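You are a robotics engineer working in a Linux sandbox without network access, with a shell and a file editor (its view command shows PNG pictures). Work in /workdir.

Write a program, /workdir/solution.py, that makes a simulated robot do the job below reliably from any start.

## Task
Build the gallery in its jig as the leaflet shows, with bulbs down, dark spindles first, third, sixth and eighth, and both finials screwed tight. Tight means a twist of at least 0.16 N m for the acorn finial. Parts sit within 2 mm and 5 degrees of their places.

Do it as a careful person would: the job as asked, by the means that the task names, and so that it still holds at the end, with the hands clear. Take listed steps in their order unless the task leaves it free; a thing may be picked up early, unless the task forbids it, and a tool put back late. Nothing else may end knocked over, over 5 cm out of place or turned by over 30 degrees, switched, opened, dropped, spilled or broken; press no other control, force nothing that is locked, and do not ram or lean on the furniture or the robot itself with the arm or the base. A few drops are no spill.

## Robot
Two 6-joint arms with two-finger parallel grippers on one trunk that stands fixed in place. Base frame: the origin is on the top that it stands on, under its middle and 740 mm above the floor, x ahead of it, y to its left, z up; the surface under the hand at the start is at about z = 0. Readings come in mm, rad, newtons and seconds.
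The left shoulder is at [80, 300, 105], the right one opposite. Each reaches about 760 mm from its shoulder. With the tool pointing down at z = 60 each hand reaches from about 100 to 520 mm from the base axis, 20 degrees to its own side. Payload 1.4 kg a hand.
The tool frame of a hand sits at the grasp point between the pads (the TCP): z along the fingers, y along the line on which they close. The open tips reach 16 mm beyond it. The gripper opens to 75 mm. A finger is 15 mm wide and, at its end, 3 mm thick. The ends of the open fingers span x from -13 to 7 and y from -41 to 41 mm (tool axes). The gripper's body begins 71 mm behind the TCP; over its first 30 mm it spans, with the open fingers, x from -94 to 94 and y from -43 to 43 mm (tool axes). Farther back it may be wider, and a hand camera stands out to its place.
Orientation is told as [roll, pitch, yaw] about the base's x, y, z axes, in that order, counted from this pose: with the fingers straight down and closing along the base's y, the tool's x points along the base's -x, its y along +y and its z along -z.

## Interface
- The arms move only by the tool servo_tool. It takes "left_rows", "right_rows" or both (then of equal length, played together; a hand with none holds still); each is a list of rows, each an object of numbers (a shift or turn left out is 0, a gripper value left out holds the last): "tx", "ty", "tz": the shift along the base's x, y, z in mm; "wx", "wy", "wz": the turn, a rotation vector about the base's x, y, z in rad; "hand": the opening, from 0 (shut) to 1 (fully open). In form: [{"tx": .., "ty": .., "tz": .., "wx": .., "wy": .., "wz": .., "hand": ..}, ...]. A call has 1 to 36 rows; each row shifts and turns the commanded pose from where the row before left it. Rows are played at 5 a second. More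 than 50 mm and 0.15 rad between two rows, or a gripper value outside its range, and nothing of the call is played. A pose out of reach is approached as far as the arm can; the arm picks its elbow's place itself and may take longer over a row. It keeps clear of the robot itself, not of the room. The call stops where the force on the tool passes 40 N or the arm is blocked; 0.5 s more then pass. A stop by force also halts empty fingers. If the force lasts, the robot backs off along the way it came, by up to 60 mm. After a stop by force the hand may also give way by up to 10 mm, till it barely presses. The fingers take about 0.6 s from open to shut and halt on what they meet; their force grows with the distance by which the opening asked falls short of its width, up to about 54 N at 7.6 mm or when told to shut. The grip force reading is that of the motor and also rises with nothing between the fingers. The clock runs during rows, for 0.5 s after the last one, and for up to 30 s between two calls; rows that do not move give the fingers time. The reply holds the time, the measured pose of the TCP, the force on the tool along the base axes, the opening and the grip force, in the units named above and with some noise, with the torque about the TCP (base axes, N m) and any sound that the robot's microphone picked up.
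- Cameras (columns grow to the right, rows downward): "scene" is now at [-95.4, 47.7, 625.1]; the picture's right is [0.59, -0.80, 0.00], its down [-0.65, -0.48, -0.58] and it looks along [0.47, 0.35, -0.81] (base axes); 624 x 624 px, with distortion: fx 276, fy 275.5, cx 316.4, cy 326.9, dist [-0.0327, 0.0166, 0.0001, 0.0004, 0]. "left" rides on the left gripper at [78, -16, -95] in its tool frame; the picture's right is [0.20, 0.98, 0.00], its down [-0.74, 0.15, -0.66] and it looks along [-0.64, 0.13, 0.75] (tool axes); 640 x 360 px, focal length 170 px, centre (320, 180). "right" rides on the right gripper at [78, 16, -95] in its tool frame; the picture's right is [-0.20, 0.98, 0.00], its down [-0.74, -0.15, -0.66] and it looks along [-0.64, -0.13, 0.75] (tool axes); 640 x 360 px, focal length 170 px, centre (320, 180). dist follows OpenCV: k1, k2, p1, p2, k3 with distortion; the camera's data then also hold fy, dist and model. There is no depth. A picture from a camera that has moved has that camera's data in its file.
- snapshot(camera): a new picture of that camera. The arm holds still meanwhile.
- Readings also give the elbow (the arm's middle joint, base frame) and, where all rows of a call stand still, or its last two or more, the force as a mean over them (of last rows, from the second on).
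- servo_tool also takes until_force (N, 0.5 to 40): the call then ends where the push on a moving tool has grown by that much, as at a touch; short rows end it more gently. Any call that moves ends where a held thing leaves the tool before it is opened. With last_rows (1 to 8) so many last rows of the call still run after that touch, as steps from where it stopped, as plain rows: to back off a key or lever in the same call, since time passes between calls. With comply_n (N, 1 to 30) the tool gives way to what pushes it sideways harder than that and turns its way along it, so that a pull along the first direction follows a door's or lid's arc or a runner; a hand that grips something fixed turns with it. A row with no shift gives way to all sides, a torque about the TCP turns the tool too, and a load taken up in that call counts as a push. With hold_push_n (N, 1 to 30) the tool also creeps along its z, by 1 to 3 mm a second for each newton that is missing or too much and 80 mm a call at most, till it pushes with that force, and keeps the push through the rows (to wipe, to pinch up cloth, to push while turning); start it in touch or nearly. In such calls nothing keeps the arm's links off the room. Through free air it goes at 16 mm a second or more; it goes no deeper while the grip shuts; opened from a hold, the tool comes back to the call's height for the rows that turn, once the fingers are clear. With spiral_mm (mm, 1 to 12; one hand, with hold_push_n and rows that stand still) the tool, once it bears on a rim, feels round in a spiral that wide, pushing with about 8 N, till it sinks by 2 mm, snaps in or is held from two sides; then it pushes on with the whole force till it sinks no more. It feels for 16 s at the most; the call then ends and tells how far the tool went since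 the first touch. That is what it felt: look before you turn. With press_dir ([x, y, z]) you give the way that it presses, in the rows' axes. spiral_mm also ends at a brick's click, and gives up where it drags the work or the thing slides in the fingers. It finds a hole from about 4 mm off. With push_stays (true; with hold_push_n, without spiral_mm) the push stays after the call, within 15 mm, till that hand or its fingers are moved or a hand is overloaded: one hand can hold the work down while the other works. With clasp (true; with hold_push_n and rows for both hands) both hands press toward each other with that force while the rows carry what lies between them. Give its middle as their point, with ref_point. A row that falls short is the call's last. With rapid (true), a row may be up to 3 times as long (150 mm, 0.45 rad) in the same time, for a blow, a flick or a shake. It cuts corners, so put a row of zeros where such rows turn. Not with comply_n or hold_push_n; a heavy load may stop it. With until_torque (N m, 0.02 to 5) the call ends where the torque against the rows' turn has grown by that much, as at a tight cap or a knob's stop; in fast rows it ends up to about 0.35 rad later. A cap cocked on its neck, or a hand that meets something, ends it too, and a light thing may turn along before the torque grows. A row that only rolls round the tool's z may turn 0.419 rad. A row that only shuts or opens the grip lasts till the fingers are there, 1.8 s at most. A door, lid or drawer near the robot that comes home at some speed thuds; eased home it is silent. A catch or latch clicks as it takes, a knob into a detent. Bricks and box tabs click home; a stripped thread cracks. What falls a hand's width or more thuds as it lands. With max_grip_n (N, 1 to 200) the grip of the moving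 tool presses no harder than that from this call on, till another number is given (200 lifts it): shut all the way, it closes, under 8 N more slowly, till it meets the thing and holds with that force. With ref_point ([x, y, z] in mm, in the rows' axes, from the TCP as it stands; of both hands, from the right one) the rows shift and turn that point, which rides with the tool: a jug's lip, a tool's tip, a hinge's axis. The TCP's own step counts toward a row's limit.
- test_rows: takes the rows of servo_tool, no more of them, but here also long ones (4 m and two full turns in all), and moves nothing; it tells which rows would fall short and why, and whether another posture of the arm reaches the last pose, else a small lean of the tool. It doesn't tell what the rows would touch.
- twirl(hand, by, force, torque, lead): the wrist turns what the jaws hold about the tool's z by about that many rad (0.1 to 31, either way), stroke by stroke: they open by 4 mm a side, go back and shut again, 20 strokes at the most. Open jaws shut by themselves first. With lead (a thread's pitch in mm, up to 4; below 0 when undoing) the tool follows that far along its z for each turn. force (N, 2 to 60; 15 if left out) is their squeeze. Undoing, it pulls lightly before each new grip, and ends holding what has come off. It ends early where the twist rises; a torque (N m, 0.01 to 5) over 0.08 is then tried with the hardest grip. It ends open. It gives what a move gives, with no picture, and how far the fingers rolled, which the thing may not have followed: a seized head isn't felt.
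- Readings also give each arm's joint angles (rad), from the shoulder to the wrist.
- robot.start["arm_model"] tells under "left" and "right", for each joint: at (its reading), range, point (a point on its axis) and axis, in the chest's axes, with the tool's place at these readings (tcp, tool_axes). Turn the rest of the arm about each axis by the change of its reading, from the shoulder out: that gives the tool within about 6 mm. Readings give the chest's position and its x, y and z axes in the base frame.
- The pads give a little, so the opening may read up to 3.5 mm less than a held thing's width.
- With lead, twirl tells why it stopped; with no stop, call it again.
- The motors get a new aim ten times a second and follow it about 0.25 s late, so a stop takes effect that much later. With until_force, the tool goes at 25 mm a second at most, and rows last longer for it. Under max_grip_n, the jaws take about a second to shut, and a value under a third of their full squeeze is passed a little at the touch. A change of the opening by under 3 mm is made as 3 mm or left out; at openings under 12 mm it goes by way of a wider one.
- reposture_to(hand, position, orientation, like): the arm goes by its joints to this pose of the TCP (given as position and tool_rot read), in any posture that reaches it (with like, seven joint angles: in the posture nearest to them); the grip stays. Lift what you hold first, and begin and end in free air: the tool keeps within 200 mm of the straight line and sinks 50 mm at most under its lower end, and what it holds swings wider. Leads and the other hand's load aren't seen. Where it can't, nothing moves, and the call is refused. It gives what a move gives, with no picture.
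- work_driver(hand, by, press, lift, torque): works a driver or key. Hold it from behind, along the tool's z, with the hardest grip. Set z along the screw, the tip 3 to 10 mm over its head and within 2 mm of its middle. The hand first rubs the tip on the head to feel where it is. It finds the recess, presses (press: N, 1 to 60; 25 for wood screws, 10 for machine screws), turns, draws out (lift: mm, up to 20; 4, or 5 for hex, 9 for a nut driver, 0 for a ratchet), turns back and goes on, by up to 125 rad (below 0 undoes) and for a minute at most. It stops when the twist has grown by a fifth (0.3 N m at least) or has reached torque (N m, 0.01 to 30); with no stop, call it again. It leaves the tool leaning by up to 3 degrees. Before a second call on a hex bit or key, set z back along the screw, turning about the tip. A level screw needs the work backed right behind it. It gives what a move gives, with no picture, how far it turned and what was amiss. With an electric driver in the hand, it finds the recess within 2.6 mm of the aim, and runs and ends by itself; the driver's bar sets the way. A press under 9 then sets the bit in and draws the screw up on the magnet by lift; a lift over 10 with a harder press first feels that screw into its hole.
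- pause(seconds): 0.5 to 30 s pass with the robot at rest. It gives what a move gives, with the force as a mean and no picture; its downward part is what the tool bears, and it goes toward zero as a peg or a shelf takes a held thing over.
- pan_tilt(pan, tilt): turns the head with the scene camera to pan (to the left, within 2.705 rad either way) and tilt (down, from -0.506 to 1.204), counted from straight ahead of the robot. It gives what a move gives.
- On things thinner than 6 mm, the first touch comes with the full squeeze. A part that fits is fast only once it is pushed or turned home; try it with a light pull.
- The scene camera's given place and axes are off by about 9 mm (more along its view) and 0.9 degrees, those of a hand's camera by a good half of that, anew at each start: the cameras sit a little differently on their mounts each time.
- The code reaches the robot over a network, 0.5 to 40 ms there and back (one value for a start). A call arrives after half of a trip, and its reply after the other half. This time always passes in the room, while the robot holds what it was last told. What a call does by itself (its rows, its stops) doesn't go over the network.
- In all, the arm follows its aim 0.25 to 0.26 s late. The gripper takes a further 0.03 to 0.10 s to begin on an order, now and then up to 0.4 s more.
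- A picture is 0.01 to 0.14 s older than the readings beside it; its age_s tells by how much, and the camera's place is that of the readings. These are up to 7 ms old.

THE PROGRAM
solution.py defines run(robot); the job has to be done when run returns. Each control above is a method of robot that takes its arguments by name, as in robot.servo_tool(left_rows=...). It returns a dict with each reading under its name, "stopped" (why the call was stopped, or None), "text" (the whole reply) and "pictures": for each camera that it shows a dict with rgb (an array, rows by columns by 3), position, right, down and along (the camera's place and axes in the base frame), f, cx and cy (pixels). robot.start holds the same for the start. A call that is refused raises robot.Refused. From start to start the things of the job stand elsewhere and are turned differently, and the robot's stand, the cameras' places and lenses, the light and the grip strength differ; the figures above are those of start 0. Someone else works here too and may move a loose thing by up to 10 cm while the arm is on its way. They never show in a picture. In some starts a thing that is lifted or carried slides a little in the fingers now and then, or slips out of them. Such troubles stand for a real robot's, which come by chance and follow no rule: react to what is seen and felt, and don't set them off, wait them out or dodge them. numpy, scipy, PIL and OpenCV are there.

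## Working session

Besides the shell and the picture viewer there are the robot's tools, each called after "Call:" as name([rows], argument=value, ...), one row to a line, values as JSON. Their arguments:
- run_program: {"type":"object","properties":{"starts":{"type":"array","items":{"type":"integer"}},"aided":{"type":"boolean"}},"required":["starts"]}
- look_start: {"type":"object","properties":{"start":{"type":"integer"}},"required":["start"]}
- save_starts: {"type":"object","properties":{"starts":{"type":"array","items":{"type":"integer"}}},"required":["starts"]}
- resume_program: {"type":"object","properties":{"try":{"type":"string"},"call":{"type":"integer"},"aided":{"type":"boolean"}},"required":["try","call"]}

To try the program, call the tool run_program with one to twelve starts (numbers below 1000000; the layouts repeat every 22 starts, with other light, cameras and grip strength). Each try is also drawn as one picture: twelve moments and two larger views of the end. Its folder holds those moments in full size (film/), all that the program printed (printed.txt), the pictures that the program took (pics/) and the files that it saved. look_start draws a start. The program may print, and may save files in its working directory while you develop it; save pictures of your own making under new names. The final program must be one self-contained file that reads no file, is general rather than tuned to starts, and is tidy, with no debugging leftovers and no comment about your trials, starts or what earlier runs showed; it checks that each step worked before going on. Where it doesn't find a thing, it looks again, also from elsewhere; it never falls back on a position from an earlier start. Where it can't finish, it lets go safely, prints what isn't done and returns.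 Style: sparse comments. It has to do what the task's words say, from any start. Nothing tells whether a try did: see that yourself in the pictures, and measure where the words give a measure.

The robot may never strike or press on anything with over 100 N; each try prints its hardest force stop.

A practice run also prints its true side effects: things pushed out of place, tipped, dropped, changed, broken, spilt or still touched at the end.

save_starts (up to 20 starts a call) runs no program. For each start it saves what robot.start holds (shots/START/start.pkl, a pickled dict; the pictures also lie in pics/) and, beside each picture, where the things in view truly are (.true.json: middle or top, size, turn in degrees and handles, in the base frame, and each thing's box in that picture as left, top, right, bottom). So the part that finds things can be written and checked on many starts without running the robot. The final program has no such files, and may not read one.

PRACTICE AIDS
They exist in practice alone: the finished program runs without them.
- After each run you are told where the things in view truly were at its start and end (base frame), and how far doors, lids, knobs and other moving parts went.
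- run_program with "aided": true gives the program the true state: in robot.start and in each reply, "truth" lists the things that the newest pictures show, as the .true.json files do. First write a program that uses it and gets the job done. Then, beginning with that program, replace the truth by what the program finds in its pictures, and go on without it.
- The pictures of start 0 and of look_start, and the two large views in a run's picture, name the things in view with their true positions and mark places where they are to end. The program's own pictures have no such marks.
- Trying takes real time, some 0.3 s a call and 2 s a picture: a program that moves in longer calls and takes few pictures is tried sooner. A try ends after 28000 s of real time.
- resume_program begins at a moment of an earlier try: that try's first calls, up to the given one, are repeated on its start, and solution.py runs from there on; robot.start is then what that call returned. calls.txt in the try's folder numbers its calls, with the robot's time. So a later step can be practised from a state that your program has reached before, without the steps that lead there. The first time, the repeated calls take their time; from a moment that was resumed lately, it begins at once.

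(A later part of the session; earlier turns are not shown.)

Call:
run_program(starts=[111,120,200,202,205,208,216,204,218,214])

```text
start 111: the program ran to its end; ended at 1227 s after 860 calls; force stops 0; side effects: none; picture: runs/039_start111/film.png
truly, at the start (base frame, mm): gallery jig middle [335.0, 330.0, 18.0], turned -90.0 degrees; gallery foot rail middle [335.0, 550.0, 62.0], turned 0.0 degrees; gallery top rail middle [294.0, 627.0, 17.0], turned 4.0 degrees; end post middle [279.0, 749.0, 39.0], turned -148.0 degrees; end post middle [346.0, 820.0, 11.0], turned 1.0 degrees; dark spindle middle [235.0, 90.0, 51.0], turned -90.0 degrees; dark spindle middle [290.0, 90.0, 51.0], turned -90.0 degrees; dark spindle middle [345.0, 90.0, 51.0], turned -90.0 degrees; dark spindle middle [400.0, 90.0, 51.0], turned -90.0 degrees; pale spindle middle [235.0, 15.0, 51.0], turned -90.0 degrees; pale spindle middle [290.0, 15.0, 51.0], turned -90.0 degrees; pale spindle middle [345.0, 15.0, 51.0], turned -90.0 degrees; pale spindle middle [400.0, 15.0, 51.0], turned -90.0 degrees; acorn finial middle [381.0, 683.0, 25.0], turned 93.0 degrees; acorn finial middle [483.0, 766.0, 25.0], turned 1.0 degrees; gallery leaflet middle [625.0, 330.0, 133.0], turned -90.0 degrees
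truly, at the end (base frame, mm): gallery jig middle [335.0, 330.0, 18.0], turned -90.0 degrees; gallery foot rail middle [335.0, 330.0, 79.0], turned 90.0 degrees; gallery top rail middle [335.0, 330.0, 114.0], turned 90.0 degrees; end post middle [335.0, 457.0, 76.0], turned -130.0 degrees; end post middle [335.0, 203.0, 76.0], turned -127.0 degrees; dark spindle middle [335.0, 428.0, 76.0], turned 43.0 degrees; dark spindle middle [335.0, 372.0, 76.0], turned -51.0 degrees; dark spindle middle [335.0, 288.0, 76.0], turned -60.0 degrees; dark spindle middle [335.0, 232.0, 76.0], turned -60.0 degrees; pale spindle middle [335.0, 400.0, 76.0], turned -7.0 degrees; pale spindle middle [335.0, 344.0, 76.0], turned -44.0 degrees; pale spindle middle [335.0, 316.0, 76.0], turned -46.0 degrees; pale spindle middle [335.0, 260.0, 76.0], turned -48.0 degrees; acorn finial middle [335.0, 457.0, 138.0], turned -77.0 degrees; acorn finial middle [335.0, 203.0, 138.0], turned 147.0 degrees; left gallery parts board middle [335.0, 645.0, 5.0], turned -90.0 degrees
truly, parts that move: vice jaw slides from 0 (shut) to 80 (open) mm: -0 at the start, -0 to -0 on the way, -0 at the end; vice screw bar turns from 0 (shut) to 200 (open) degrees: -0 at the start, -0 to -0 on the way, -0 at the end
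done 14 t 1227.4

start 120: the program ran to its end; ended at 1330 s after 1024 calls; force stops 0; side effects: none; picture: runs/039_start120/film.png
truly, at the start (base frame, mm): gallery jig middle [335.0, 330.0, 18.0], turned -90.0 degrees; gallery foot rail middle [335.0, 550.0, 62.0], turned 0.0 degrees; gallery top rail middle [335.0, 625.0, 17.0], turned 0.0 degrees; end post middle [129.0, 681.0, 11.0], turned 91.0 degrees; end post middle [292.0, 755.0, 39.0], turned -150.0 degrees; dark spindle middle [235.0, 90.0, 51.0], turned -90.0 degrees; dark spindle middle [290.0, 90.0, 51.0], turned -90.0 degrees; dark spindle middle [345.0, 90.0, 51.0], turned -90.0 degrees; dark spindle middle [400.0, 90.0, 51.0], turned -90.0 degrees; pale spindle middle [235.0, 15.0, 51.0], turned -90.0 degrees; pale spindle middle [290.0, 15.0, 51.0], turned -90.0 degrees; pale spindle middle [345.0, 15.0, 51.0], turned -90.0 degrees; pale spindle middle [400.0, 15.0, 51.0], turned -90.0 degrees; acorn finial middle [417.0, 730.0, 25.0], turned -121.0 degrees; acorn finial middle [488.0, 749.0, 25.0], turned -172.0 degrees; gallery leaflet middle [619.0, 334.0, 133.0], turned -91.0 degrees
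truly, at the end (base frame, mm): gallery jig middle [335.0, 330.0, 18.0], turned -90.0 degrees; gallery foot rail middle [335.0, 330.0, 79.0], turned 90.0 degrees; gallery top rail middle [335.0, 330.0, 114.0], turned 90.0 degrees; end post middle [335.0, 456.0, 76.0], turned 171.0 degrees; end post middle [335.0, 203.0, 76.0], turned 111.0 degrees; dark spindle middle [335.0, 428.0, 76.0], turned 34.0 degrees; dark spindle middle [335.0, 372.0, 76.0], turned -22.0 degrees; dark spindle middle [335.0, 288.0, 76.0], turned -71.0 degrees; dark spindle middle [335.0, 232.0, 76.0], turned -60.0 degrees; pale spindle middle [335.0, 400.0, 76.0], turned -16.0 degrees; pale spindle middle [335.0, 344.0, 76.0], turned -33.0 degrees; pale spindle middle [335.0, 316.0, 76.0], turned -39.0 degrees; pale spindle middle [335.0, 260.0, 76.0], turned -47.0 degrees; acorn finial middle [335.0, 457.0, 138.0], turned 75.0 degrees; acorn finial middle [335.0, 203.0, 138.0], turned -44.0 degrees; left gallery parts board middle [335.0, 645.0, 5.0], turned -90.0 degrees
truly, parts that move: vice screw bar turns from 0 (shut) to 200 (open) degrees: -0 at the start, -0 to -0 on the way, -0 at the end; vice jaw slides from 0 (shut) to 80 (open) mm: -0 at the start, -0 to -0 on the way, -0 at the end
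done 14 t 1330.0

start 200: the program ran to its end; ended at 1274 s after 937 calls; force stops 0; side effects: none; picture: runs/039_start200/film.png
truly, at the start (base frame, mm): gallery jig middle [389.0, 101.0, 18.0], turned 169.0 degrees; gallery foot rail middle [385.0, 300.0, 62.0], turned 0.0 degrees; gallery top rail middle [385.0, 375.0, 17.0], turned 0.0 degrees; end post middle [176.0, 456.0, 30.0], turned -148.0 degrees; end post middle [310.0, 575.0, 11.0], turned -171.0 degrees; dark spindle middle [276.0, -150.0, 51.0], turned -90.0 degrees; dark spindle middle [331.0, -150.0, 51.0], turned -90.0 degrees; dark spindle middle [386.0, -151.0, 51.0], turned -90.0 degrees; dark spindle middle [441.0, -151.0, 51.0], turned -90.0 degrees; pale spindle middle [275.0, -225.0, 51.0], turned -90.0 degrees; pale spindle middle [330.0, -225.0, 51.0], turned -90.0 degrees; pale spindle middle [385.0, -226.0, 51.0], turned -90.0 degrees; pale spindle middle [440.0, -226.0, 51.0], turned -90.0 degrees; acorn finial middle [584.0, 519.0, 12.0], turned -111.0 degrees; right gallery parts board middle [375.0, -226.0, 11.0], turned -90.0 degrees; left gallery parts board middle [385.0, 395.0, 5.0], turned -90.0 degrees
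truly, at the end (base frame, mm): gallery jig middle [389.0, 101.0, 18.0], turned 169.0 degrees; gallery foot rail middle [389.0, 101.0, 79.0], turned -11.0 degrees; gallery top rail middle [389.0, 101.0, 114.0], turned -11.0 degrees; end post middle [514.0, 76.0, 76.0], turned 128.0 degrees; end post middle [265.0, 125.0, 76.0], turned -17.0 degrees; dark spindle middle [485.0, 82.0, 76.0], turned -59.0 degrees; dark spindle middle [430.0, 92.0, 76.0], turned -54.0 degrees; dark spindle middle [348.0, 109.0, 76.0], turned -74.0 degrees; dark spindle middle [293.0, 120.0, 76.0], turned -140.0 degrees; pale spindle middle [458.0, 87.0, 76.0], turned -43.0 degrees; pale spindle middle [403.0, 98.0, 76.0], turned -69.0 degrees; pale spindle middle [375.0, 104.0, 76.0], turned -80.0 degrees; pale spindle middle [320.0, 115.0, 76.0], turned -83.0 degrees; acorn finial middle [265.0, 126.0, 138.0], turned 36.0 degrees; acorn finial middle [514.0, 76.0, 138.0], turned 152.0 degrees; left gallery parts board middle [385.0, 395.0, 5.0], turned -90.0 degrees
done 14 t 1273.9

start 202: the program ran to its end; ended at 1095 s after 774 calls; force stops 0; side effects: none; picture: runs/039_start202/film.png
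truly, at the start (base frame, mm): gallery jig middle [335.0, 330.0, 18.0], turned -90.0 degrees; gallery foot rail middle [335.0, 550.0, 62.0], turned 0.0 degrees; gallery top rail middle [335.0, 625.0, 17.0], turned 0.0 degrees; end post middle [138.0, 676.0, 11.0], turned 110.0 degrees; end post middle [361.0, 670.0, 39.0], turned 121.0 degrees; dark spindle middle [235.0, 90.0, 51.0], turned -90.0 degrees; dark spindle middle [290.0, 90.0, 51.0], turned -90.0 degrees; dark spindle middle [345.0, 90.0, 51.0], turned -90.0 degrees; dark spindle middle [400.0, 90.0, 51.0], turned -90.0 degrees; pale spindle middle [235.0, 15.0, 51.0], turned -90.0 degrees; pale spindle middle [290.0, 15.0, 51.0], turned -90.0 degrees; pale spindle middle [345.0, 15.0, 51.0], turned -90.0 degrees; pale spindle middle [400.0, 15.0, 51.0], turned -90.0 degrees; acorn finial middle [455.0, 774.0, 25.0], turned 43.0 degrees; acorn finial middle [464.0, 688.0, 25.0], turned -152.0 degrees; gallery leaflet middle [627.0, 344.0, 133.0], turned -90.0 degrees
truly, at the end (base frame, mm): gallery jig middle [335.0, 330.0, 18.0], turned -90.0 degrees; gallery foot rail middle [335.0, 330.0, 79.0], turned 90.0 degrees; gallery top rail middle [335.0, 330.0, 114.0], turned 90.0 degrees; end post middle [335.0, 457.0, 76.0], turned -142.0 degrees; end post middle [335.0, 203.0, 76.0], turned 9.0 degrees; dark spindle middle [335.0, 428.0, 76.0], turned 44.0 degrees; dark spindle middle [335.0, 372.0, 76.0], turned -47.0 degrees; dark spindle middle [335.0, 288.0, 76.0], turned -61.0 degrees; dark spindle middle [335.0, 232.0, 76.0], turned -67.0 degrees; pale spindle middle [335.0, 400.0, 76.0], turned 58.0 degrees; pale spindle middle [335.0, 344.0, 76.0], turned -52.0 degrees; pale spindle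 middle [335.0, 316.0, 76.0], turned -51.0 degrees; pale spindle middle [335.0, 260.0, 76.0], turned -52.0 degrees; acorn finial middle [335.0, 203.0, 138.0], turned -167.0 degrees; acorn finial middle [335.0, 457.0, 138.0], turned 50.0 degrees; left gallery parts board middle [335.0, 645.0, 5.0], turned -90.0 degrees
done 14 t 1095.1

start 205: the program ran to its end; ended at 1601 s after 1067 calls; force stops 0; side effects: none; picture: runs/039_start205/film.png
truly, at the start (base frame, mm): gallery jig middle [235.0, 330.0, 18.0], turned -90.0 degrees; gallery foot rail middle [235.0, 550.0, 62.0], turned 0.0 degrees; gallery top rail middle [235.0, 625.0, 17.0], turned 0.0 degrees; end post middle [102.0, 831.0, 11.0], turned -171.0 degrees; end post middle [254.0, 781.0, 39.0], turned -116.0 degrees; dark spindle middle [135.0, 90.0, 51.0], turned -90.0 degrees; dark spindle middle [190.0, 90.0, 51.0], turned -90.0 degrees; dark spindle middle [245.0, 90.0, 51.0], turned -90.0 degrees; dark spindle middle [300.0, 90.0, 51.0], turned -90.0 degrees; pale spindle middle [135.0, 15.0, 51.0], turned -90.0 degrees; pale spindle middle [190.0, 15.0, 51.0], turned -90.0 degrees; pale spindle middle [245.0, 15.0, 51.0], turned -90.0 degrees; pale spindle middle [300.0, 15.0, 51.0], turned -90.0 degrees; acorn finial middle [327.0, 821.0, 13.0], turned 134.0 degrees; acorn finial middle [431.0, 727.0, 12.0], turned -95.0 degrees; gallery leaflet middle [515.0, 356.0, 133.0], turned -90.0 degrees
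truly, at the end (base frame, mm): gallery jig middle [235.0, 330.0, 18.0], turned -90.0 degrees; gallery foot rail middle [235.0, 330.0, 79.0], turned 90.0 degrees; gallery top rail middle [235.0, 330.0, 114.0], turned 90.0 degrees; end post middle [234.0, 203.0, 76.0], turned -82.0 degrees; end post middle [235.0, 457.0, 76.0], turned -120.0 degrees; dark spindle middle [235.0, 428.0, 76.0], turned 62.0 degrees; dark spindle middle [235.0, 372.0, 76.0], turned 60.0 degrees; dark spindle middle [235.0, 288.0, 76.0], turned -30.0 degrees; dark spindle middle [235.0, 232.0, 76.0], turned -60.0 degrees; pale spindle middle [235.0, 400.0, 76.0], turned 73.0 degrees; pale spindle middle [235.0, 344.0, 76.0], turned 59.0 degrees; pale spindle middle [235.0, 316.0, 76.0], turned -28.0 degrees; pale spindle middle [235.0, 260.0, 76.0], turned -44.0 degrees; acorn finial middle [235.0, 203.0, 138.0], turned 15.0 degrees; acorn finial middle [235.0, 457.0, 138.0], turned 100.0 degrees; left gallery parts board middle [235.0, 645.0, 5.0], turned -90.0 degrees
truly, parts that move: vice jaw slides from 0 (shut) to 80 (open) mm: -0 at the start, -0 to -0 on the way, -0 at the end
done 14 t 1601.3

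start 208: the program ran to its end; ended at 1219 s after 866 calls; force stops 0; side effects: none; picture: runs/039_start208/film.png
truly, at the start (base frame, mm): gallery jig middle [335.0, 330.0, 18.0], turned -90.0 degrees; gallery foot rail middle [335.0, 550.0, 62.0], turned 0.0 degrees; gallery top rail middle [335.0, 625.0, 17.0], turned 0.0 degrees; end post middle [129.0, 681.0, 11.0], turned 91.0 degrees; end post middle [292.0, 755.0, 39.0], turned -150.0 degrees; dark spindle middle [235.0, 90.0, 51.0], turned -90.0 degrees; dark spindle middle [290.0, 90.0, 51.0], turned -90.0 degrees; dark spindle middle [345.0, 90.0, 51.0], turned -90.0 degrees; dark spindle middle [400.0, 90.0, 51.0], turned -90.0 degrees; pale spindle middle [235.0, 15.0, 51.0], turned -90.0 degrees; pale spindle middle [290.0, 15.0, 51.0], turned -90.0 degrees; pale spindle middle [345.0, 15.0, 51.0], turned -90.0 degrees; pale spindle middle [400.0, 15.0, 51.0], turned -90.0 degrees; acorn finial middle [417.0, 730.0, 25.0], turned -121.0 degrees; acorn finial middle [488.0, 749.0, 25.0], turned -172.0 degrees; gallery leaflet middle [619.0, 334.0, 133.0], turned -91.0 degrees
truly, at the end (base frame, mm): gallery jig middle [335.0, 330.0, 18.0], turned -90.0 degrees; gallery foot rail middle [335.0, 330.0, 79.0], turned 90.0 degrees; gallery top rail middle [335.0, 330.0, 114.0], turned 90.0 degrees; end post middle [336.0, 457.0, 76.0], turned 172.0 degrees; end post middle [335.0, 202.0, 76.0], turned 67.0 degrees; dark spindle middle [335.0, 428.0, 76.0], turned 44.0 degrees; dark spindle middle [335.0, 372.0, 76.0], turned -46.0 degrees; dark spindle middle [335.0, 288.0, 76.0], turned -61.0 degrees; dark spindle middle [335.0, 232.0, 76.0], turned -62.0 degrees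; pale spindle middle [335.0, 400.0, 76.0], turned -14.0 degrees; pale spindle middle [335.0, 344.0, 76.0], turned -47.0 degrees; pale spindle middle [335.0, 316.0, 76.0], turned -46.0 degrees; pale spindle middle [335.0, 260.0, 76.0], turned -46.0 degrees; acorn finial middle [335.0, 457.0, 138.0], turned 66.0 degrees; acorn finial middle [335.0, 203.0, 138.0], turned -34.0 degrees; left gallery parts board middle [335.0, 645.0, 5.0], turned -90.0 degrees
truly, parts that move: vice jaw slides from 0 (shut) to 80 (open) mm: -0 at the start, -0 to -0 on the way, -0 at the end; vice screw bar turns from 0 (shut) to 200 (open) degrees: -0 at the start, -0 to -0 on the way, -0 at the end
done 14 t 1219.3

start 216: the program ran to its end; ended at 1231 s after 875 calls; force stops 0; side effects: none; picture: runs/039_start216/film.png
truly, at the start (base frame, mm): gallery jig middle [235.0, 330.0, 18.0], turned -90.0 degrees; gallery foot rail middle [235.0, 550.0, 62.0], turned 0.0 degrees; gallery top rail middle [282.0, 747.0, 17.0], turned -91.0 degrees; end post middle [117.0, 659.0, 39.0], turned 43.0 degrees; end post middle [432.0, 603.0, 11.0], turned 84.0 degrees; dark spindle middle [130.0, 75.0, 51.0], turned -87.0 degrees; dark spindle middle [185.0, 78.0, 51.0], turned -87.0 degrees; dark spindle middle [240.0, 81.0, 51.0], turned -87.0 degrees; dark spindle middle [295.0, 84.0, 51.0], turned -87.0 degrees; pale spindle middle [134.0, 0.0, 51.0], turned -87.0 degrees; pale spindle middle [189.0, 3.0, 51.0], turned -87.0 degrees; pale spindle middle [244.0, 6.0, 51.0], turned -87.0 degrees; pale spindle middle [299.0, 9.0, 51.0], turned -87.0 degrees; acorn finial middle [370.0, 713.0, 25.0], turned 120.0 degrees; acorn finial middle [359.0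, 771.0, 25.0], turned 45.0 degrees; gallery leaflet middle [522.0, 330.0, 133.0], turned -90.0 degrees
truly, at the end (base frame, mm): gallery jig middle [235.0, 330.0, 18.0], turned -90.0 degrees; gallery foot rail middle [235.0, 330.0, 79.0], turned 90.0 degrees; gallery top rail middle [235.0, 331.0, 114.0], turned -90.0 degrees; end post middle [235.0, 458.0, 76.0], turned 23.0 degrees; end post middle [234.0, 203.0, 76.0], turned 66.0 degrees; dark spindle middle [235.0, 428.0, 76.0], turned 75.0 degrees; dark spindle middle [235.0, 372.0, 76.0], turned -30.0 degrees; dark spindle middle [235.0, 288.0, 76.0], turned -30.0 degrees; dark spindle middle [235.0, 232.0, 76.0], turned -60.0 degrees; pale spindle middle [235.0, 400.0, 76.0], turned 75.0 degrees; pale spindle middle [235.0, 344.0, 76.0], turned -16.0 degrees; pale spindle middle [235.0, 316.0, 76.0], turned -30.0 degrees; pale spindle middle [235.0, 260.0, 76.0], turned -76.0 degrees; acorn finial middle [235.0, 457.0, 138.0], turned -33.0 degrees; acorn finial middle [235.0, 203.0, 138.0], turned 168.0 degrees; left gallery parts board middle [235.0, 645.0, 5.0], turned -90.0 degrees
truly, parts that move: vice jaw slides from 0 (shut) to 80 (open) mm: -0 at the start, -0 to -0 on the way, -0 at the end
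done 14 t 1230.5

start 204: the program ran to its end; ended at 1146 s after 794 calls; force stops 0; side effects: none; picture: runs/039_start204/film.png
truly, at the start (base frame, mm): gallery jig middle [335.0, 330.0, 18.0], turned -90.0 degrees; gallery foot rail middle [335.0, 550.0, 62.0], turned 0.0 degrees; gallery top rail middle [335.0, 625.0, 17.0], turned 0.0 degrees; end post middle [218.0, 734.0, 39.0], turned -52.0 degrees; end post middle [374.0, 722.0, 39.0], turned 29.0 degrees; dark spindle middle [235.0, 90.0, 51.0], turned -90.0 degrees; dark spindle middle [290.0, 90.0, 51.0], turned -90.0 degrees; dark spindle middle [345.0, 90.0, 51.0], turned -90.0 degrees; dark spindle middle [400.0, 90.0, 51.0], turned -90.0 degrees; pale spindle middle [235.0, 15.0, 51.0], turned -90.0 degrees; pale spindle middle [290.0, 15.0, 51.0], turned -90.0 degrees; pale spindle middle [345.0, 15.0, 51.0], turned -90.0 degrees; pale spindle middle [400.0, 15.0, 51.0], turned -90.0 degrees; acorn finial middle [528.0, 743.0, 14.0], turned -70.0 degrees; acorn finial middle [450.0, 705.0, 25.0], turned -180.0 degrees; gallery leaflet middle [627.0, 411.0, 133.0], turned -89.0 degrees
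truly, at the end (base frame, mm): gallery jig middle [335.0, 330.0, 18.0], turned -90.0 degrees; gallery foot rail middle [335.0, 330.0, 79.0], turned 90.0 degrees; gallery top rail middle [335.0, 330.0, 114.0], turned 90.0 degrees; end post middle [336.0, 457.0, 76.0], turned -52.0 degrees; end post middle [335.0, 203.0, 76.0], turned -98.0 degrees; dark spindle middle [335.0, 428.0, 76.0], turned 45.0 degrees; dark spindle middle [335.0, 372.0, 76.0], turned -45.0 degrees; dark spindle middle [335.0, 288.0, 76.0], turned -60.0 degrees; dark spindle middle [335.0, 232.0, 76.0], turned -60.0 degrees; pale spindle middle [335.0, 400.0, 76.0], turned -15.0 degrees; pale spindle middle [335.0, 344.0, 76.0], turned -45.0 degrees; pale spindle middle [335.0, 316.0, 76.0], turned -43.0 degrees; pale spindle middle [335.0, 260.0, 76.0], turned -44.0 degrees; acorn finial middle [335.0, 203.0, 138.0], turned 31.0 degrees; acorn finial middle [335.0, 457.0, 138.0], turned 16.0 degrees; left gallery parts board middle [335.0, 645.0, 5.0], turned -90.0 degrees
truly, parts that move: vice jaw slides from 0 (shut) to 80 (open) mm: -0 at the start, -0 to -0 on the way, -0 at the end; vice screw bar turns from 0 (shut) to 200 (open) degrees: -0 at the start, -0 to -0 on the way, -0 at the end
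done 14 t 1146.0

start 218: the program ran to its end; ended at 1487 s after 1134 calls; force stops 0; side effects: none; picture: runs/039_start218/film.png
truly, at the start (base frame, mm): gallery jig middle [235.0, 330.0, 18.0], turned -90.0 degrees; gallery foot rail middle [235.0, 550.0, 62.0], turned 0.0 degrees; gallery top rail middle [235.0, 625.0, 17.0], turned 0.0 degrees; end post middle [24.0, 743.0, 30.0], turned -114.0 degrees; end post middle [271.0, 775.0, 39.0], turned 160.0 degrees; dark spindle middle [130.0, 79.0, 51.0], turned -88.0 degrees; dark spindle middle [185.0, 81.0, 51.0], turned -88.0 degrees; dark spindle middle [240.0, 82.0, 51.0], turned -88.0 degrees; dark spindle middle [295.0, 84.0, 51.0], turned -88.0 degrees; pale spindle middle [132.0, 4.0, 51.0], turned -88.0 degrees; pale spindle middle [187.0, 6.0, 51.0], turned -88.0 degrees; pale spindle middle [242.0, 7.0, 51.0], turned -88.0 degrees; pale spindle middle [297.0, 9.0, 51.0], turned -88.0 degrees; acorn finial middle [391.0, 812.0, 14.0], turned 0.0 degrees; acorn finial middle [392.0, 724.0, 25.0], turned -143.0 degrees; gallery leaflet middle [524.0, 251.0, 133.0], turned -91.0 degrees
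truly, at the end (base frame, mm): gallery jig middle [235.0, 330.0, 18.0], turned -90.0 degrees; gallery foot rail middle [235.0, 330.0, 79.0], turned 90.0 degrees; gallery top rail middle [235.0, 331.0, 114.0], turned 90.0 degrees; end post middle [236.0, 457.0, 76.0], turned -128.0 degrees; end post middle [234.0, 204.0, 76.0], turned 36.0 degrees; dark spindle middle [235.0, 429.0, 76.0], turned 75.0 degrees; dark spindle middle [235.0, 373.0, 76.0], turned -15.0 degrees; dark spindle middle [235.0, 289.0, 76.0], turned -40.0 degrees; dark spindle middle [235.0, 233.0, 76.0], turned -63.0 degrees; pale spindle middle [235.0, 401.0, 76.0], turned 60.0 degrees; pale spindle middle [235.0, 344.0, 76.0], turned -16.0 degrees; pale spindle middle [235.0, 316.0, 76.0], turned -46.0 degrees; pale spindle middle [235.0, 261.0, 76.0], turned -76.0 degrees; acorn finial middle [235.0, 203.0, 138.0], turned 104.0 degrees; acorn finial middle [235.0, 457.0, 138.0], turned 47.0 degrees; left gallery parts board middle [235.0, 645.0, 5.0], turned -90.0 degrees
truly, parts that move: vice jaw slides from 0 (shut) to 80 (open) mm: -0 at the start, -0 to -0 on the way, -0 at the end
done 14 t 1487.3

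start 214: the program ran to its end; ended at 1172 s after 840 calls; force stops 0; side effects: none; picture: runs/039_start214/film.png
truly, at the start (base frame, mm): gallery jig middle [235.0, 330.0, 18.0], turned -90.0 degrees; gallery foot rail middle [235.0, 550.0, 62.0], turned 0.0 degrees; gallery top rail middle [235.0, 625.0, 17.0], turned 0.0 degrees; end post middle [144.0, 730.0, 39.0], turned 103.0 degrees; end post middle [268.0, 759.0, 39.0], turned 178.0 degrees; dark spindle middle [138.0, 88.0, 51.0], turned -91.0 degrees; dark spindle middle [193.0, 87.0, 51.0], turned -91.0 degrees; dark spindle middle [248.0, 86.0, 51.0], turned -91.0 degrees; dark spindle middle [303.0, 85.0, 51.0], turned -91.0 degrees; pale spindle middle [137.0, 13.0, 51.0], turned -91.0 degrees; pale spindle middle [192.0, 12.0, 51.0], turned -91.0 degrees; pale spindle middle [247.0, 11.0, 51.0], turned -91.0 degrees; pale spindle middle [302.0, 10.0, 51.0], turned -91.0 degrees; acorn finial middle [414.0, 761.0, 20.0], turned -112.0 degrees; acorn finial middle [342.0, 682.0, 25.0], turned 50.0 degrees; gallery leaflet middle [531.0, 260.0, 133.0], turned -90.0 degrees
truly, at the end (base frame, mm): gallery jig middle [235.0, 330.0, 18.0], turned -90.0 degrees; gallery foot rail middle [235.0, 330.0, 79.0], turned 90.0 degrees; gallery top rail middle [235.0, 330.0, 114.0], turned 90.0 degrees; end post middle [236.0, 457.0, 76.0], turned 99.0 degrees; end post middle [234.0, 203.0, 76.0], turned 52.0 degrees; dark spindle middle [235.0, 428.0, 76.0], turned 60.0 degrees; dark spindle middle [235.0, 372.0, 76.0], turned 30.0 degrees; dark spindle middle [235.0, 288.0, 76.0], turned -46.0 degrees; dark spindle middle [235.0, 232.0, 76.0], turned -75.0 degrees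; pale spindle middle [235.0, 400.0, 76.0], turned 45.0 degrees; pale spindle middle [235.0, 344.0, 76.0], turned -15.0 degrees; pale spindle middle [235.0, 316.0, 76.0], turned -45.0 degrees; pale spindle middle [235.0, 260.0, 76.0], turned -46.0 degrees; acorn finial middle [235.0, 203.0, 138.0], turned 35.0 degrees; acorn finial middle [235.0, 457.0, 138.0], turned -101.0 degrees; left gallery parts board middle [235.0, 645.0, 5.0], turned -90.0 degrees
truly, parts that move: vice jaw slides from 0 (shut) to 80 (open) mm: -0 at the start, -0 to -0 on the way, -0 at the end
done 14 t 1172.4
```

```bash
cd /workdir && sort -k3 -n /tmp/mem.log | head -3; head -1 /tmp/mem.log; tail -1 /tmp/mem.log; head -1 runs/039_start111/log.txt; python dev/brief.py 039 | cut -c1-420
```

```text
23:02:56 MemAvailable: 1862972 kB 16.46
23:04:37 MemAvailable: 1865008 kB 16.67
23:04:16 MemAvailable: 1865512 kB 16.66
22:56:55 MemAvailable: 3710044 kB 1.90
00:03:00 MemAvailable: 3730708 kB 0.02
ENV {'OPENBLAS_NUM_THREADS': '1', 'OMP_NUM_THREADS': '1'} 2
== 039_start111
 survey  call 54 t 176 fo t10 p11 l10 LEFT 6.6 m91; sp t20 p5 l5 m85; sp t20 p4 l5 m81; sp t10 p4 l5 m88; sp t10 p4 l5 m80; sp t20 p5 l5 m88; sp t20 p4 l5 m90; sp t20 p4 l5 m90; sp t30 p4 l5 m94; po t30 p20 l8 LEFT 2.4 m88; po~ t-60 STOP p2 l4 m72; po t20 p20 l5 m76; INSPECT n11 max 0.7 0.8 to t10 p7 l5 m79;
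 fi t20 b-2.0 p5 l5 m92; left tilt 10 span 3.30 tw 0.20 0.28 0.31 0.42
 fi t40 b1.1 p6 l5 m85; left tilt 0 span 4.05 tw 0.26 0.24 0.40 0.48 INSPECT n14 max 0.9 1.4
== 039_start120
 survey  call 51 t 152 fo t10 p6 l7 m91; sp t10 p4 l5 m84; sp t20 p4 l5 m89; sp t20 p4 l5 m84; sp t20 p4 l5 m82; sp t20 p4 l5 m85; sp t20 p4 l5 m92; sp t20 p5 l5 m84; sp t30 p4 l5 m92; po~ t50 p20 l7 m60; po t30 p43 l24 LEFT 49.0 m75; INSPECT n11 max 1.1 1.4 to t10 p6 l5 m76;
 fi t30 b-0.8 p10 l9 m95; left tilt 10 span 2.70 tw 0.22 0.23 0.31 0.37
 fi t40 b0.1 p22 l11 m85; left tilt 10 span 2.85 tw 0.22 0.34 0.35 0.43 INSPECT n14 max 0.9 1.2
== 039_start200
 survey  call 50 t 152 fo t10 p4 l6 m95; sp t40 p5 l5 m94; sp t40 p6 l5 m84; sp t30 p4 l5 m93; sp t40 p5 l5 m92; sp t50 p5 l5 m81; sp t40 p10 l6 m95; sp t50 p5 l5 m95; sp t40 p5 l6 m95; po t40 p19 l5 m81; po~ t-70 p22 l7 LEFT 2.4 m72; INSPECT n11 max 0.9 1.2 to t20 p10 l6 m89;
 fi t30 b0.6 p7 l6 m91; left tilt 40 span 1.95 tw 0.17 0.32 0.36 0.42
 fi~ t130 STOP p3 l4 m00;
 fi~ t50 b0.4 p6 l5 m95; left tilt 0 span 4.05 tw 0.21 0.12 0.37 0.57 INSPECT n14 max 0.8 1.7
== 039_start202
 survey  call 48 t 149 fo t10 p6 l7 m93; sp t20 p5 l5 m89; sp t10 p4 l5 m90; sp t10 p4 l5 m95; sp t20 p4 l5 m91; sp t20 p5 l5 m91; sp t10 p4 l5 m92; sp t20 p4 l5 m90; sp t30 p5 l5 m96; po~ t50 p18 l5 m67; po t20 p15 l5 m82; INSPECT n11 max 0.6 0.5 to t10 p8 l5 m93;
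 fi t30 b-0.1 p5 l5 m97; left tilt 10 span 3.30 tw 0.08 0.29 0.35 0.40
 fi t40 b0.3 p7 l5 m87; left tilt 0 span 4.05 tw 0.27 0.34 0.33 0.43 INSPECT n14 max 0.6 1.1
== 039_start204
 survey  call 51 t 158 fo t10 p4 l6 m96; sp t10 p4 l5 m94; sp t20 p4 l5 m95; sp t10 p4 l5 m95; sp t10 p4 l5 m96; sp t20 p4 l5 m94; sp t10 p5 l5 m94; sp t20 p4 l5 m97; sp t30 p4 l5 m94; po t20 p18 l6 m85; po t30 p19 l6 m82; INSPECT n11 max 0.9 1.6 to t10 p7 l5 m76;
 fi t30 b-0.1 p4 l5 m95; left tilt 10 span 3.30 tw 0.11 0.25 0.34 0.35
 fi~ t130 STOP p3 l4 m00;
 fi~ t50 b0.8 p6 l5 m91; left tilt 0 span 4.20 tw 0.17 0.26 0.36 0.35 INSPECT n14 max 0.9 1.5
== 039_start205
 survey  call 48 t 149 fo t0 p4 l6 m94; sp t20 p4 l5 m87; sp t10 p4 l5 m82; sp t10 p4 l5 m89; sp t10 p4 l5 m74; sp t10 p4 l5 m83; sp t20 p4 l5 m86; sp t10 p4 l5 m84; sp t20 p4 l5 m94; po t30 p17 l5 m93; po~ t-50 p33 l7 LEFT 2.1 m70; INSPECT n11 max 0.7 1.1 to t10
  ! VERIFY top rail True 0.82
 p6 l5 m82; to t0 p7 l6 m88;
 fi~ t-110 STOP p3 l5 m91;
 fi~ t70 b-1.0 p7 l5 m90; left tilt 0 span 4.20 tw 0.16 0.26 0.42 0.42
 fi~ t140 STOP p3 l4 m91;
 fi~ t70
  ! Trying again: the jig is not to be found.
 b1.0 p25 l30 m81; left tilt 0 span 4.35
  ! Trying again: the jig had been moved.
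 left tilt 0 span 4.35 tw 0.13 0.23 0.36 0.39
  ! VERIFY spindle True 0.87
  ! VERIFY spindle True 0.83
 INSPECT n14 max 2.7 1.2
== 039_start208
 survey  call 51 t 153 fo t10 p5 l6 m98; sp t10 p4 l5 m86; sp t20 p4 l5 m93; sp t20 p4 l5 m93; sp t20 p5 l5 m93; sp t20 p4 l5 m88; sp t20 p5 l5 m91; sp t20 p4 l5 m87; sp t30 p4 l5 m89; po~ t50 p39 l13 m72; po t30 p22 l7 m68; INSPECT n11 max 1.0 1.4 to t10 p7 l5 m81;
 fi t30 b-0.2 p4 l5 m94; left tilt 10 span 2.70 tw 0.30 0.29 0.28 0.41
 fi t40 b0.1 p6 l5 m72; left tilt 10 span 2.85 tw 0.19 0.32 0.36 0.37 INSPECT n14 max 0.9 1.4
== 039_start214
 survey  call 57 t 176 fo t0 p7 l7 m97; sp t20 p4 l5 m85; sp t20 p4 l5 m85; sp t20 p4 l5 m89; sp t20 p4 l5 m84; sp t20 p4 l5 m86; sp t20 p4 l5 m91; sp t20 p4 l5 m91; sp t20 p4 l5 m94; po t30 p20 l7 m86; po t30 p18 l5 m68; INSPECT n11 max 0.8 0.6 to t10 p7 l5 m84;
 fi t20 b0.5 p4 l5 m86; left tilt 10 span 2.40 tw 0.11 0.21 0.34 0.35
 fi~ t50 b0.6 p7 l5 m89; left tilt 10 span 2.25 tw 0.30 0.13 0.48 0.52 INSPECT n14 max 1.1 1.6
== 039_start216
 survey  call 52 t 159 fo t0 p6 l7 m92; sp t20 p4 l5 m94; sp t10 p4 l5 m83; sp t10 p4 l5 m96; sp t10 p5 l5 m92; sp t10 p4 l5 m91; sp t10 p4 l5 m94; sp t10 p4 l5 m94; sp t20 p4 l5 m97; po t20 p20 l5 m83; po~ t-60 STOP p2 l4 m92; po t20 p20 l7 m78; INSPECT n11 max 0.7 0.6 to t20 p7 l5 m84;
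 fi t30 b-0.4 p12 l13 m96; left tilt 0 span 4.20 tw 0.24 0.26 0.33 0.44
 fi t30
  ! VERIFY finial False 0.01
  ! Trying again: the finial is not where it was.
 fi t20 b0.6 p4 l5 m92; left tilt 0 span 3.60 tw 0.25 0.31 0.34 0.38 INSPECT n14 max 0.8 0.7
== 039_start218
 survey  call 48 t 143 fo t0 p4 l6 m95; sp t20 p4 l5 m86; sp t20 p4 l5 m77; sp t20 p4 l5 m89; sp t10 p4 l5 m81; sp t10 p4 l5 m84; sp t10 p4 l5 m91; sp t10 p4 l5 m94; sp t20 p4 l5 m94; po t30 p16 l5 m86; po t30 p23 l11 m70; INSPECT n11 max 0.6 0.8 to t10 p7 l5 m76;
 fi t30 b-0.3 p4 l5 m95; left tilt 0 span 3.45 tw 0.21 0.28 0.34 0.45
 fi~ t-10
  ! Trying again: the finial does not go in.
  ! Trying again: the finial does not go in.
 p37 l30 m56;
 fi~ t100 STOP p2 l4 m87;
 fi~ t70 b0.6 p15 l8 m96; left tilt 10 span 2.55 tw 0.20 0.25 0.33 0.40 INSPECT n14 max 1.4 0.6
```

```bash
cd /workdir && cat src/f_planner.py
```

```text
# ---------------------------------------------------------------- planning

# Solids are a centre, half sizes, and whether they are round. These are the robot's mast and pedestals, with a margin.
FRAME = np.array([(0, 0, 350, 22, 22, 350, 1), (0, 0, 20, 55, 55, 20, 1), (60, 300, 70, 52, 52, 70, 1),
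                  (60, -300, 70, 52, 52, 70, 1), (60, 300, 0, 45, 155, 45, 0), (60, -300, 0, 45, 155, 45, 0)], float)
BEYOND_TABLE = (500, -700, 0, 700, 300, 220, 0)


class Room:
    """The solids that a hand has to keep clear of."""

    def __init__(self, things, arms=()):
        rows = [(np.eye(4), solid) for solid in (*FRAME, BEYOND_TABLE)]
        rows += [(t.T, solid) for t in things for solid in t.shape.solids]
        rows += [(pose(centre), (0, 0, 0, r, r, r, 1)) for arm in arms for centre, r in zip(*arm.balls())]
        self.centre = np.array([carry(T, solid[:3]) for T, solid in rows])
        self.axes = np.array([T[:3, :3] for T, _ in rows])
        self.half = np.array([solid[3:6] for _, solid in rows], float)
        self.round = np.array([solid[6] > 0 for _, solid in rows])

    def distances(self, points, among=slice(None)):
        v = np.abs((points - self.centre[among, None]) @ self.axes[among])
        drums = self.round[among]
        v[drums, :, 0], v[drums, :, 1] = np.hypot(v[drums, :, 0], v[drums, :, 1]), -1e3
        v -= self.half[among, None]
        return norm(np.maximum(v, 0)) + np.minimum(v.max(2), 0)

    def clearance(self, points, radii=0.0, most=30):
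        middle = (points.min(0) + points.max(0)) / 2
        near = self.distances(middle[None])[:, 0] < (norm(points - middle) + radii).max() + most
        least = min((points[:, 2] - radii).min(), most)
        return min(least, (self.distances(points, near) - radii).min()) if near.any() else least

    def hand_clearance(self, T, side, width, most=30):
        return min(self.clearance(carry(T, balls[:, :3]), balls[:, 3], most) for balls in hand_balls(side, round(width)))


def arm_room(room, q, side):
    """How far an arm keeps from the room and from its own hand, beyond what a route needs."""
    T, points, axes = chain(q, side)
    return min(room.clearance(*arm_balls(points, axes, side), 50) - 15, elbow_room(T, points, side))


def raised(q, side, by, backward=0):
    """A posture with the hand higher up: leaning outward and drawn inward as far as wrist and elbow need."""
    T = chain(q, side)[0]
    T = shifted(T, unit(Z - backward * T[:3, 2]) * by)
    for _ in range(70):
        up, out = joints(T, side), outward(T, side)
        if up[2] < min(q[2], 0.6):
            T = shifted(T, out * -3)
        elif overhang(up) < 45:
            T = shifted(T, out * 3)
        elif up[3] > HIGH[3] - 0.04:
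            T = about(T[:3, 3], np.cross(out, Z) * 0.02) @ T
        else:
            return np.clip(up, LOW + 0.02, HIGH - 0.02)
    return q


def route(arm, room, goal, widths, load):
    """Legs of postures (up, across, down) with room to spare for hand, forearm and load, or None."""
    start, side, stand = joints(arm.sent, arm.side), arm.side, arm.stand()

    def measure(q):
        T, points, axes = chain(q + arm.offsets(gravity(*chain(q, side))), side)
        T = stand @ T
        spare = [room.hand_clearance(T, side, width, 50) for width in widths]
        spare += [room.clearance(*arm_balls(points, axes, side), 50), elbow_room(T, points, side) + 12]
        return min(spare + [room.clearance(carry(T, points), 0, 50) for points in load])

    def passes(a, b, wanted):
        probe = [chain(q, side)[0] for q in np.linspace(a, b, 5)]
        sweep = 4 * max(norm(g[:3]) + 90 * norm(g[3:]) for g in map(gap, probe, probe[1:])) + 1e-6
        share = 0.0
        while share < 1:
            spare = measure(a + (b - a) * share) - wanted
            if spare < 0:
                return False
            share += (spare + 4) / sweep
        return True

    def ladder(q):
        rungs = [(q, measure(q))]
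        for lift in (25, 30, 35, 40, 50, 60):
            ups = (raised(q, side, lift, backward) for backward in (0, 1, 9))
            q = next((up for up in ups if passes(q, up, min(rungs[0][1] - 2.5, 5))), None)
            if q is None:
                break
            rungs.append((q, measure(q)))
        return rungs

    ups, downs = ladder(start), ladder(goal)
    pairs = sorted(product(range(len(ups)), range(len(downs))), key=lambda ij: sum(ij) + max(ij))
    for wanted, (i, j) in product((22, 12), pairs):
        (a, spare_a), (b, spare_b) = ups[i], downs[j]
        near, far = sorted((a, b), key=lambda q: norm((chain(q, side)[0][:3, 3] - base_of(side))[:2]))
        drawn_in = np.r_[0.8 * far[0] + 0.2 * near[0], near[1:]]
        for way in ([a, b], [a, drawn_in, b]):
            if min(spare_a, spare_b) > wanted + 2 and all(passes(p, q, wanted) for p, q in zip(way, way[1:])):
                return [[q for q, _ in ups[1:i + 1]], *([q] for q in way[1:]), [q for q, _ in downs[:j]][::-1]]
    return None


class Grip:
    """A way to hold a thing: the tool's pose in its frame, tilted in the fingers' plane, and the width there."""

    def __init__(self, height, width, tilt, pad, floor=-99.0, along=0.0, cost=0.0):
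        R = turn(Y * -tilt) @ DOWN
        T = pose((along, 0, height) - R @ (Z * pad), R)
        self.T = shifted(T, Z * max(0, floor - carry(T, FINGER_TIP)[:, 2].min()))
        self.width, self.tilt, self.cost = width, tilt, cost + 1.5 * min(abs(tilt - 0.1), 1.2) ** 1.5

    def feels(self, opening):
        """Whether shut fingers read as they do with this grip."""
        return abs(opening + 1.2 - self.width) < 3


STEEP, SLANTED = np.radians(np.arange(-30, 51, 10)), np.radians(np.arange(-160, 161, 10))
GRIPS = {
    'foot rail': [Grip(9, 36, t, 10, 4, x, abs(x) / 15) for t in STEEP for x in (0, -50, 50)],
    'top rail': [Grip(8, 30, t, 10, 3, x, abs(x) / 15) for t in STEEP for x in (0, -50, 50, -90, 90)],
    'spindle': [Grip(62, 14, t, 10) for t in STEEP] + [Grip(62, 14, t, 13, cost=2) for t in SLANTED]
    + [Grip(28, 16.5, t, 13, cost=4) for t in SLANTED if 0.8 < abs(t) < 2.3],
    'post': [Grip(53, 24, t, pad, cost=(pad - 9) / 2) for t in SLANTED[5:-5] for pad in (9, 12)],
    'finial': [Grip(8, 28, t, 10, 2.5) for t in STEEP] + [Grip(8, 28, t, pad, cost=pad / 2 - 4) for t in SLANTED for pad in (10, 13)],
}
WIDE, AJAR = 13, 7

# The moves of a thing onto itself. A post may also be turned upside down.
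TURNS = {kind: np.array([flat(0, 0, 0, a) for a in np.arange(0, 6.28, np.pi if 'rail' in kind else np.pi / 12)]) for kind in GRIPS}
SYMMETRIES = {**TURNS, 'post': np.vstack([TURNS['post'], pose(Z * POST[-1][1], DOWN) @ TURNS['post']])}


def approach(H):
    """The steepest way up that keeps a thing between the fingers."""
    return unit(Z - H[:3, 1] * H[2, 1])


def stance_for(arm, room, poses, width, rises, sight=None):
    """The best of these tool poses, each to be kept along a way up. Returns cost and number, or None."""
    back, side, ranked = inv(arm.stand()), arm.side, []
    offsets = arm.offsets(np.array([0, 8, 5, 1, 0, 0]))
    reach = norm(poses[:, :3, 3] - poses[:, :3, :3] @ TOOL - base_of(side) - SHOULDER * Z)
    for k in np.nonzero((poses[:, 2, 2] < -0.2) & (np.abs(poses[:, 2, 1]) < 0.6) & (reach < 620))[0]:
        H = poses[k]
        q = joints(back @ H, side) - offsets
        if leeway(q) > 0.04:
            up = joints(back @ shifted(H, approach(H) * rises[-1]), side) - offsets
            excess = max(0, up[3] - HIGH[3] + 0.15)
            up[3] -= excess
            spare = min(leeway(q), leeway(up))
            if spare > 0.04 and excess < 0.3 and q[2] > 0.6 and up[2] > 0.51:
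                strain = 0.2 * abs(q[5]) + 0.5 * abs(q[4] - np.pi / 2) + 0.2 / (q[2] - 0.45)
                ranked.append((strain + 0.08 / spare + 5 * excess, k))
    best = None
    for cost, k in sorted(ranked):
        if best is not None and cost + 0.5 > best[0]:
            break
        H = poses[k]
        clear = min(room.hand_clearance(shifted(H, approach(H) * rise), side, width) for rise in rises)
        clear = min(clear, arm_room(room, joints(back @ H, side), side))
        cost += 4 / max(clear, 0.8) + 4 * max(0.8 - clear, 0)
        if sight is not None:
            line = np.linspace(sight, carry(H, arm.mount[:3, 3]), 12)[2:]
            cost += 0.15 * max(0, 12 - room.clearance(line))
        if clear > -2.5 and (best is None or cost < best[0]):
            best = cost, k
    return best
```

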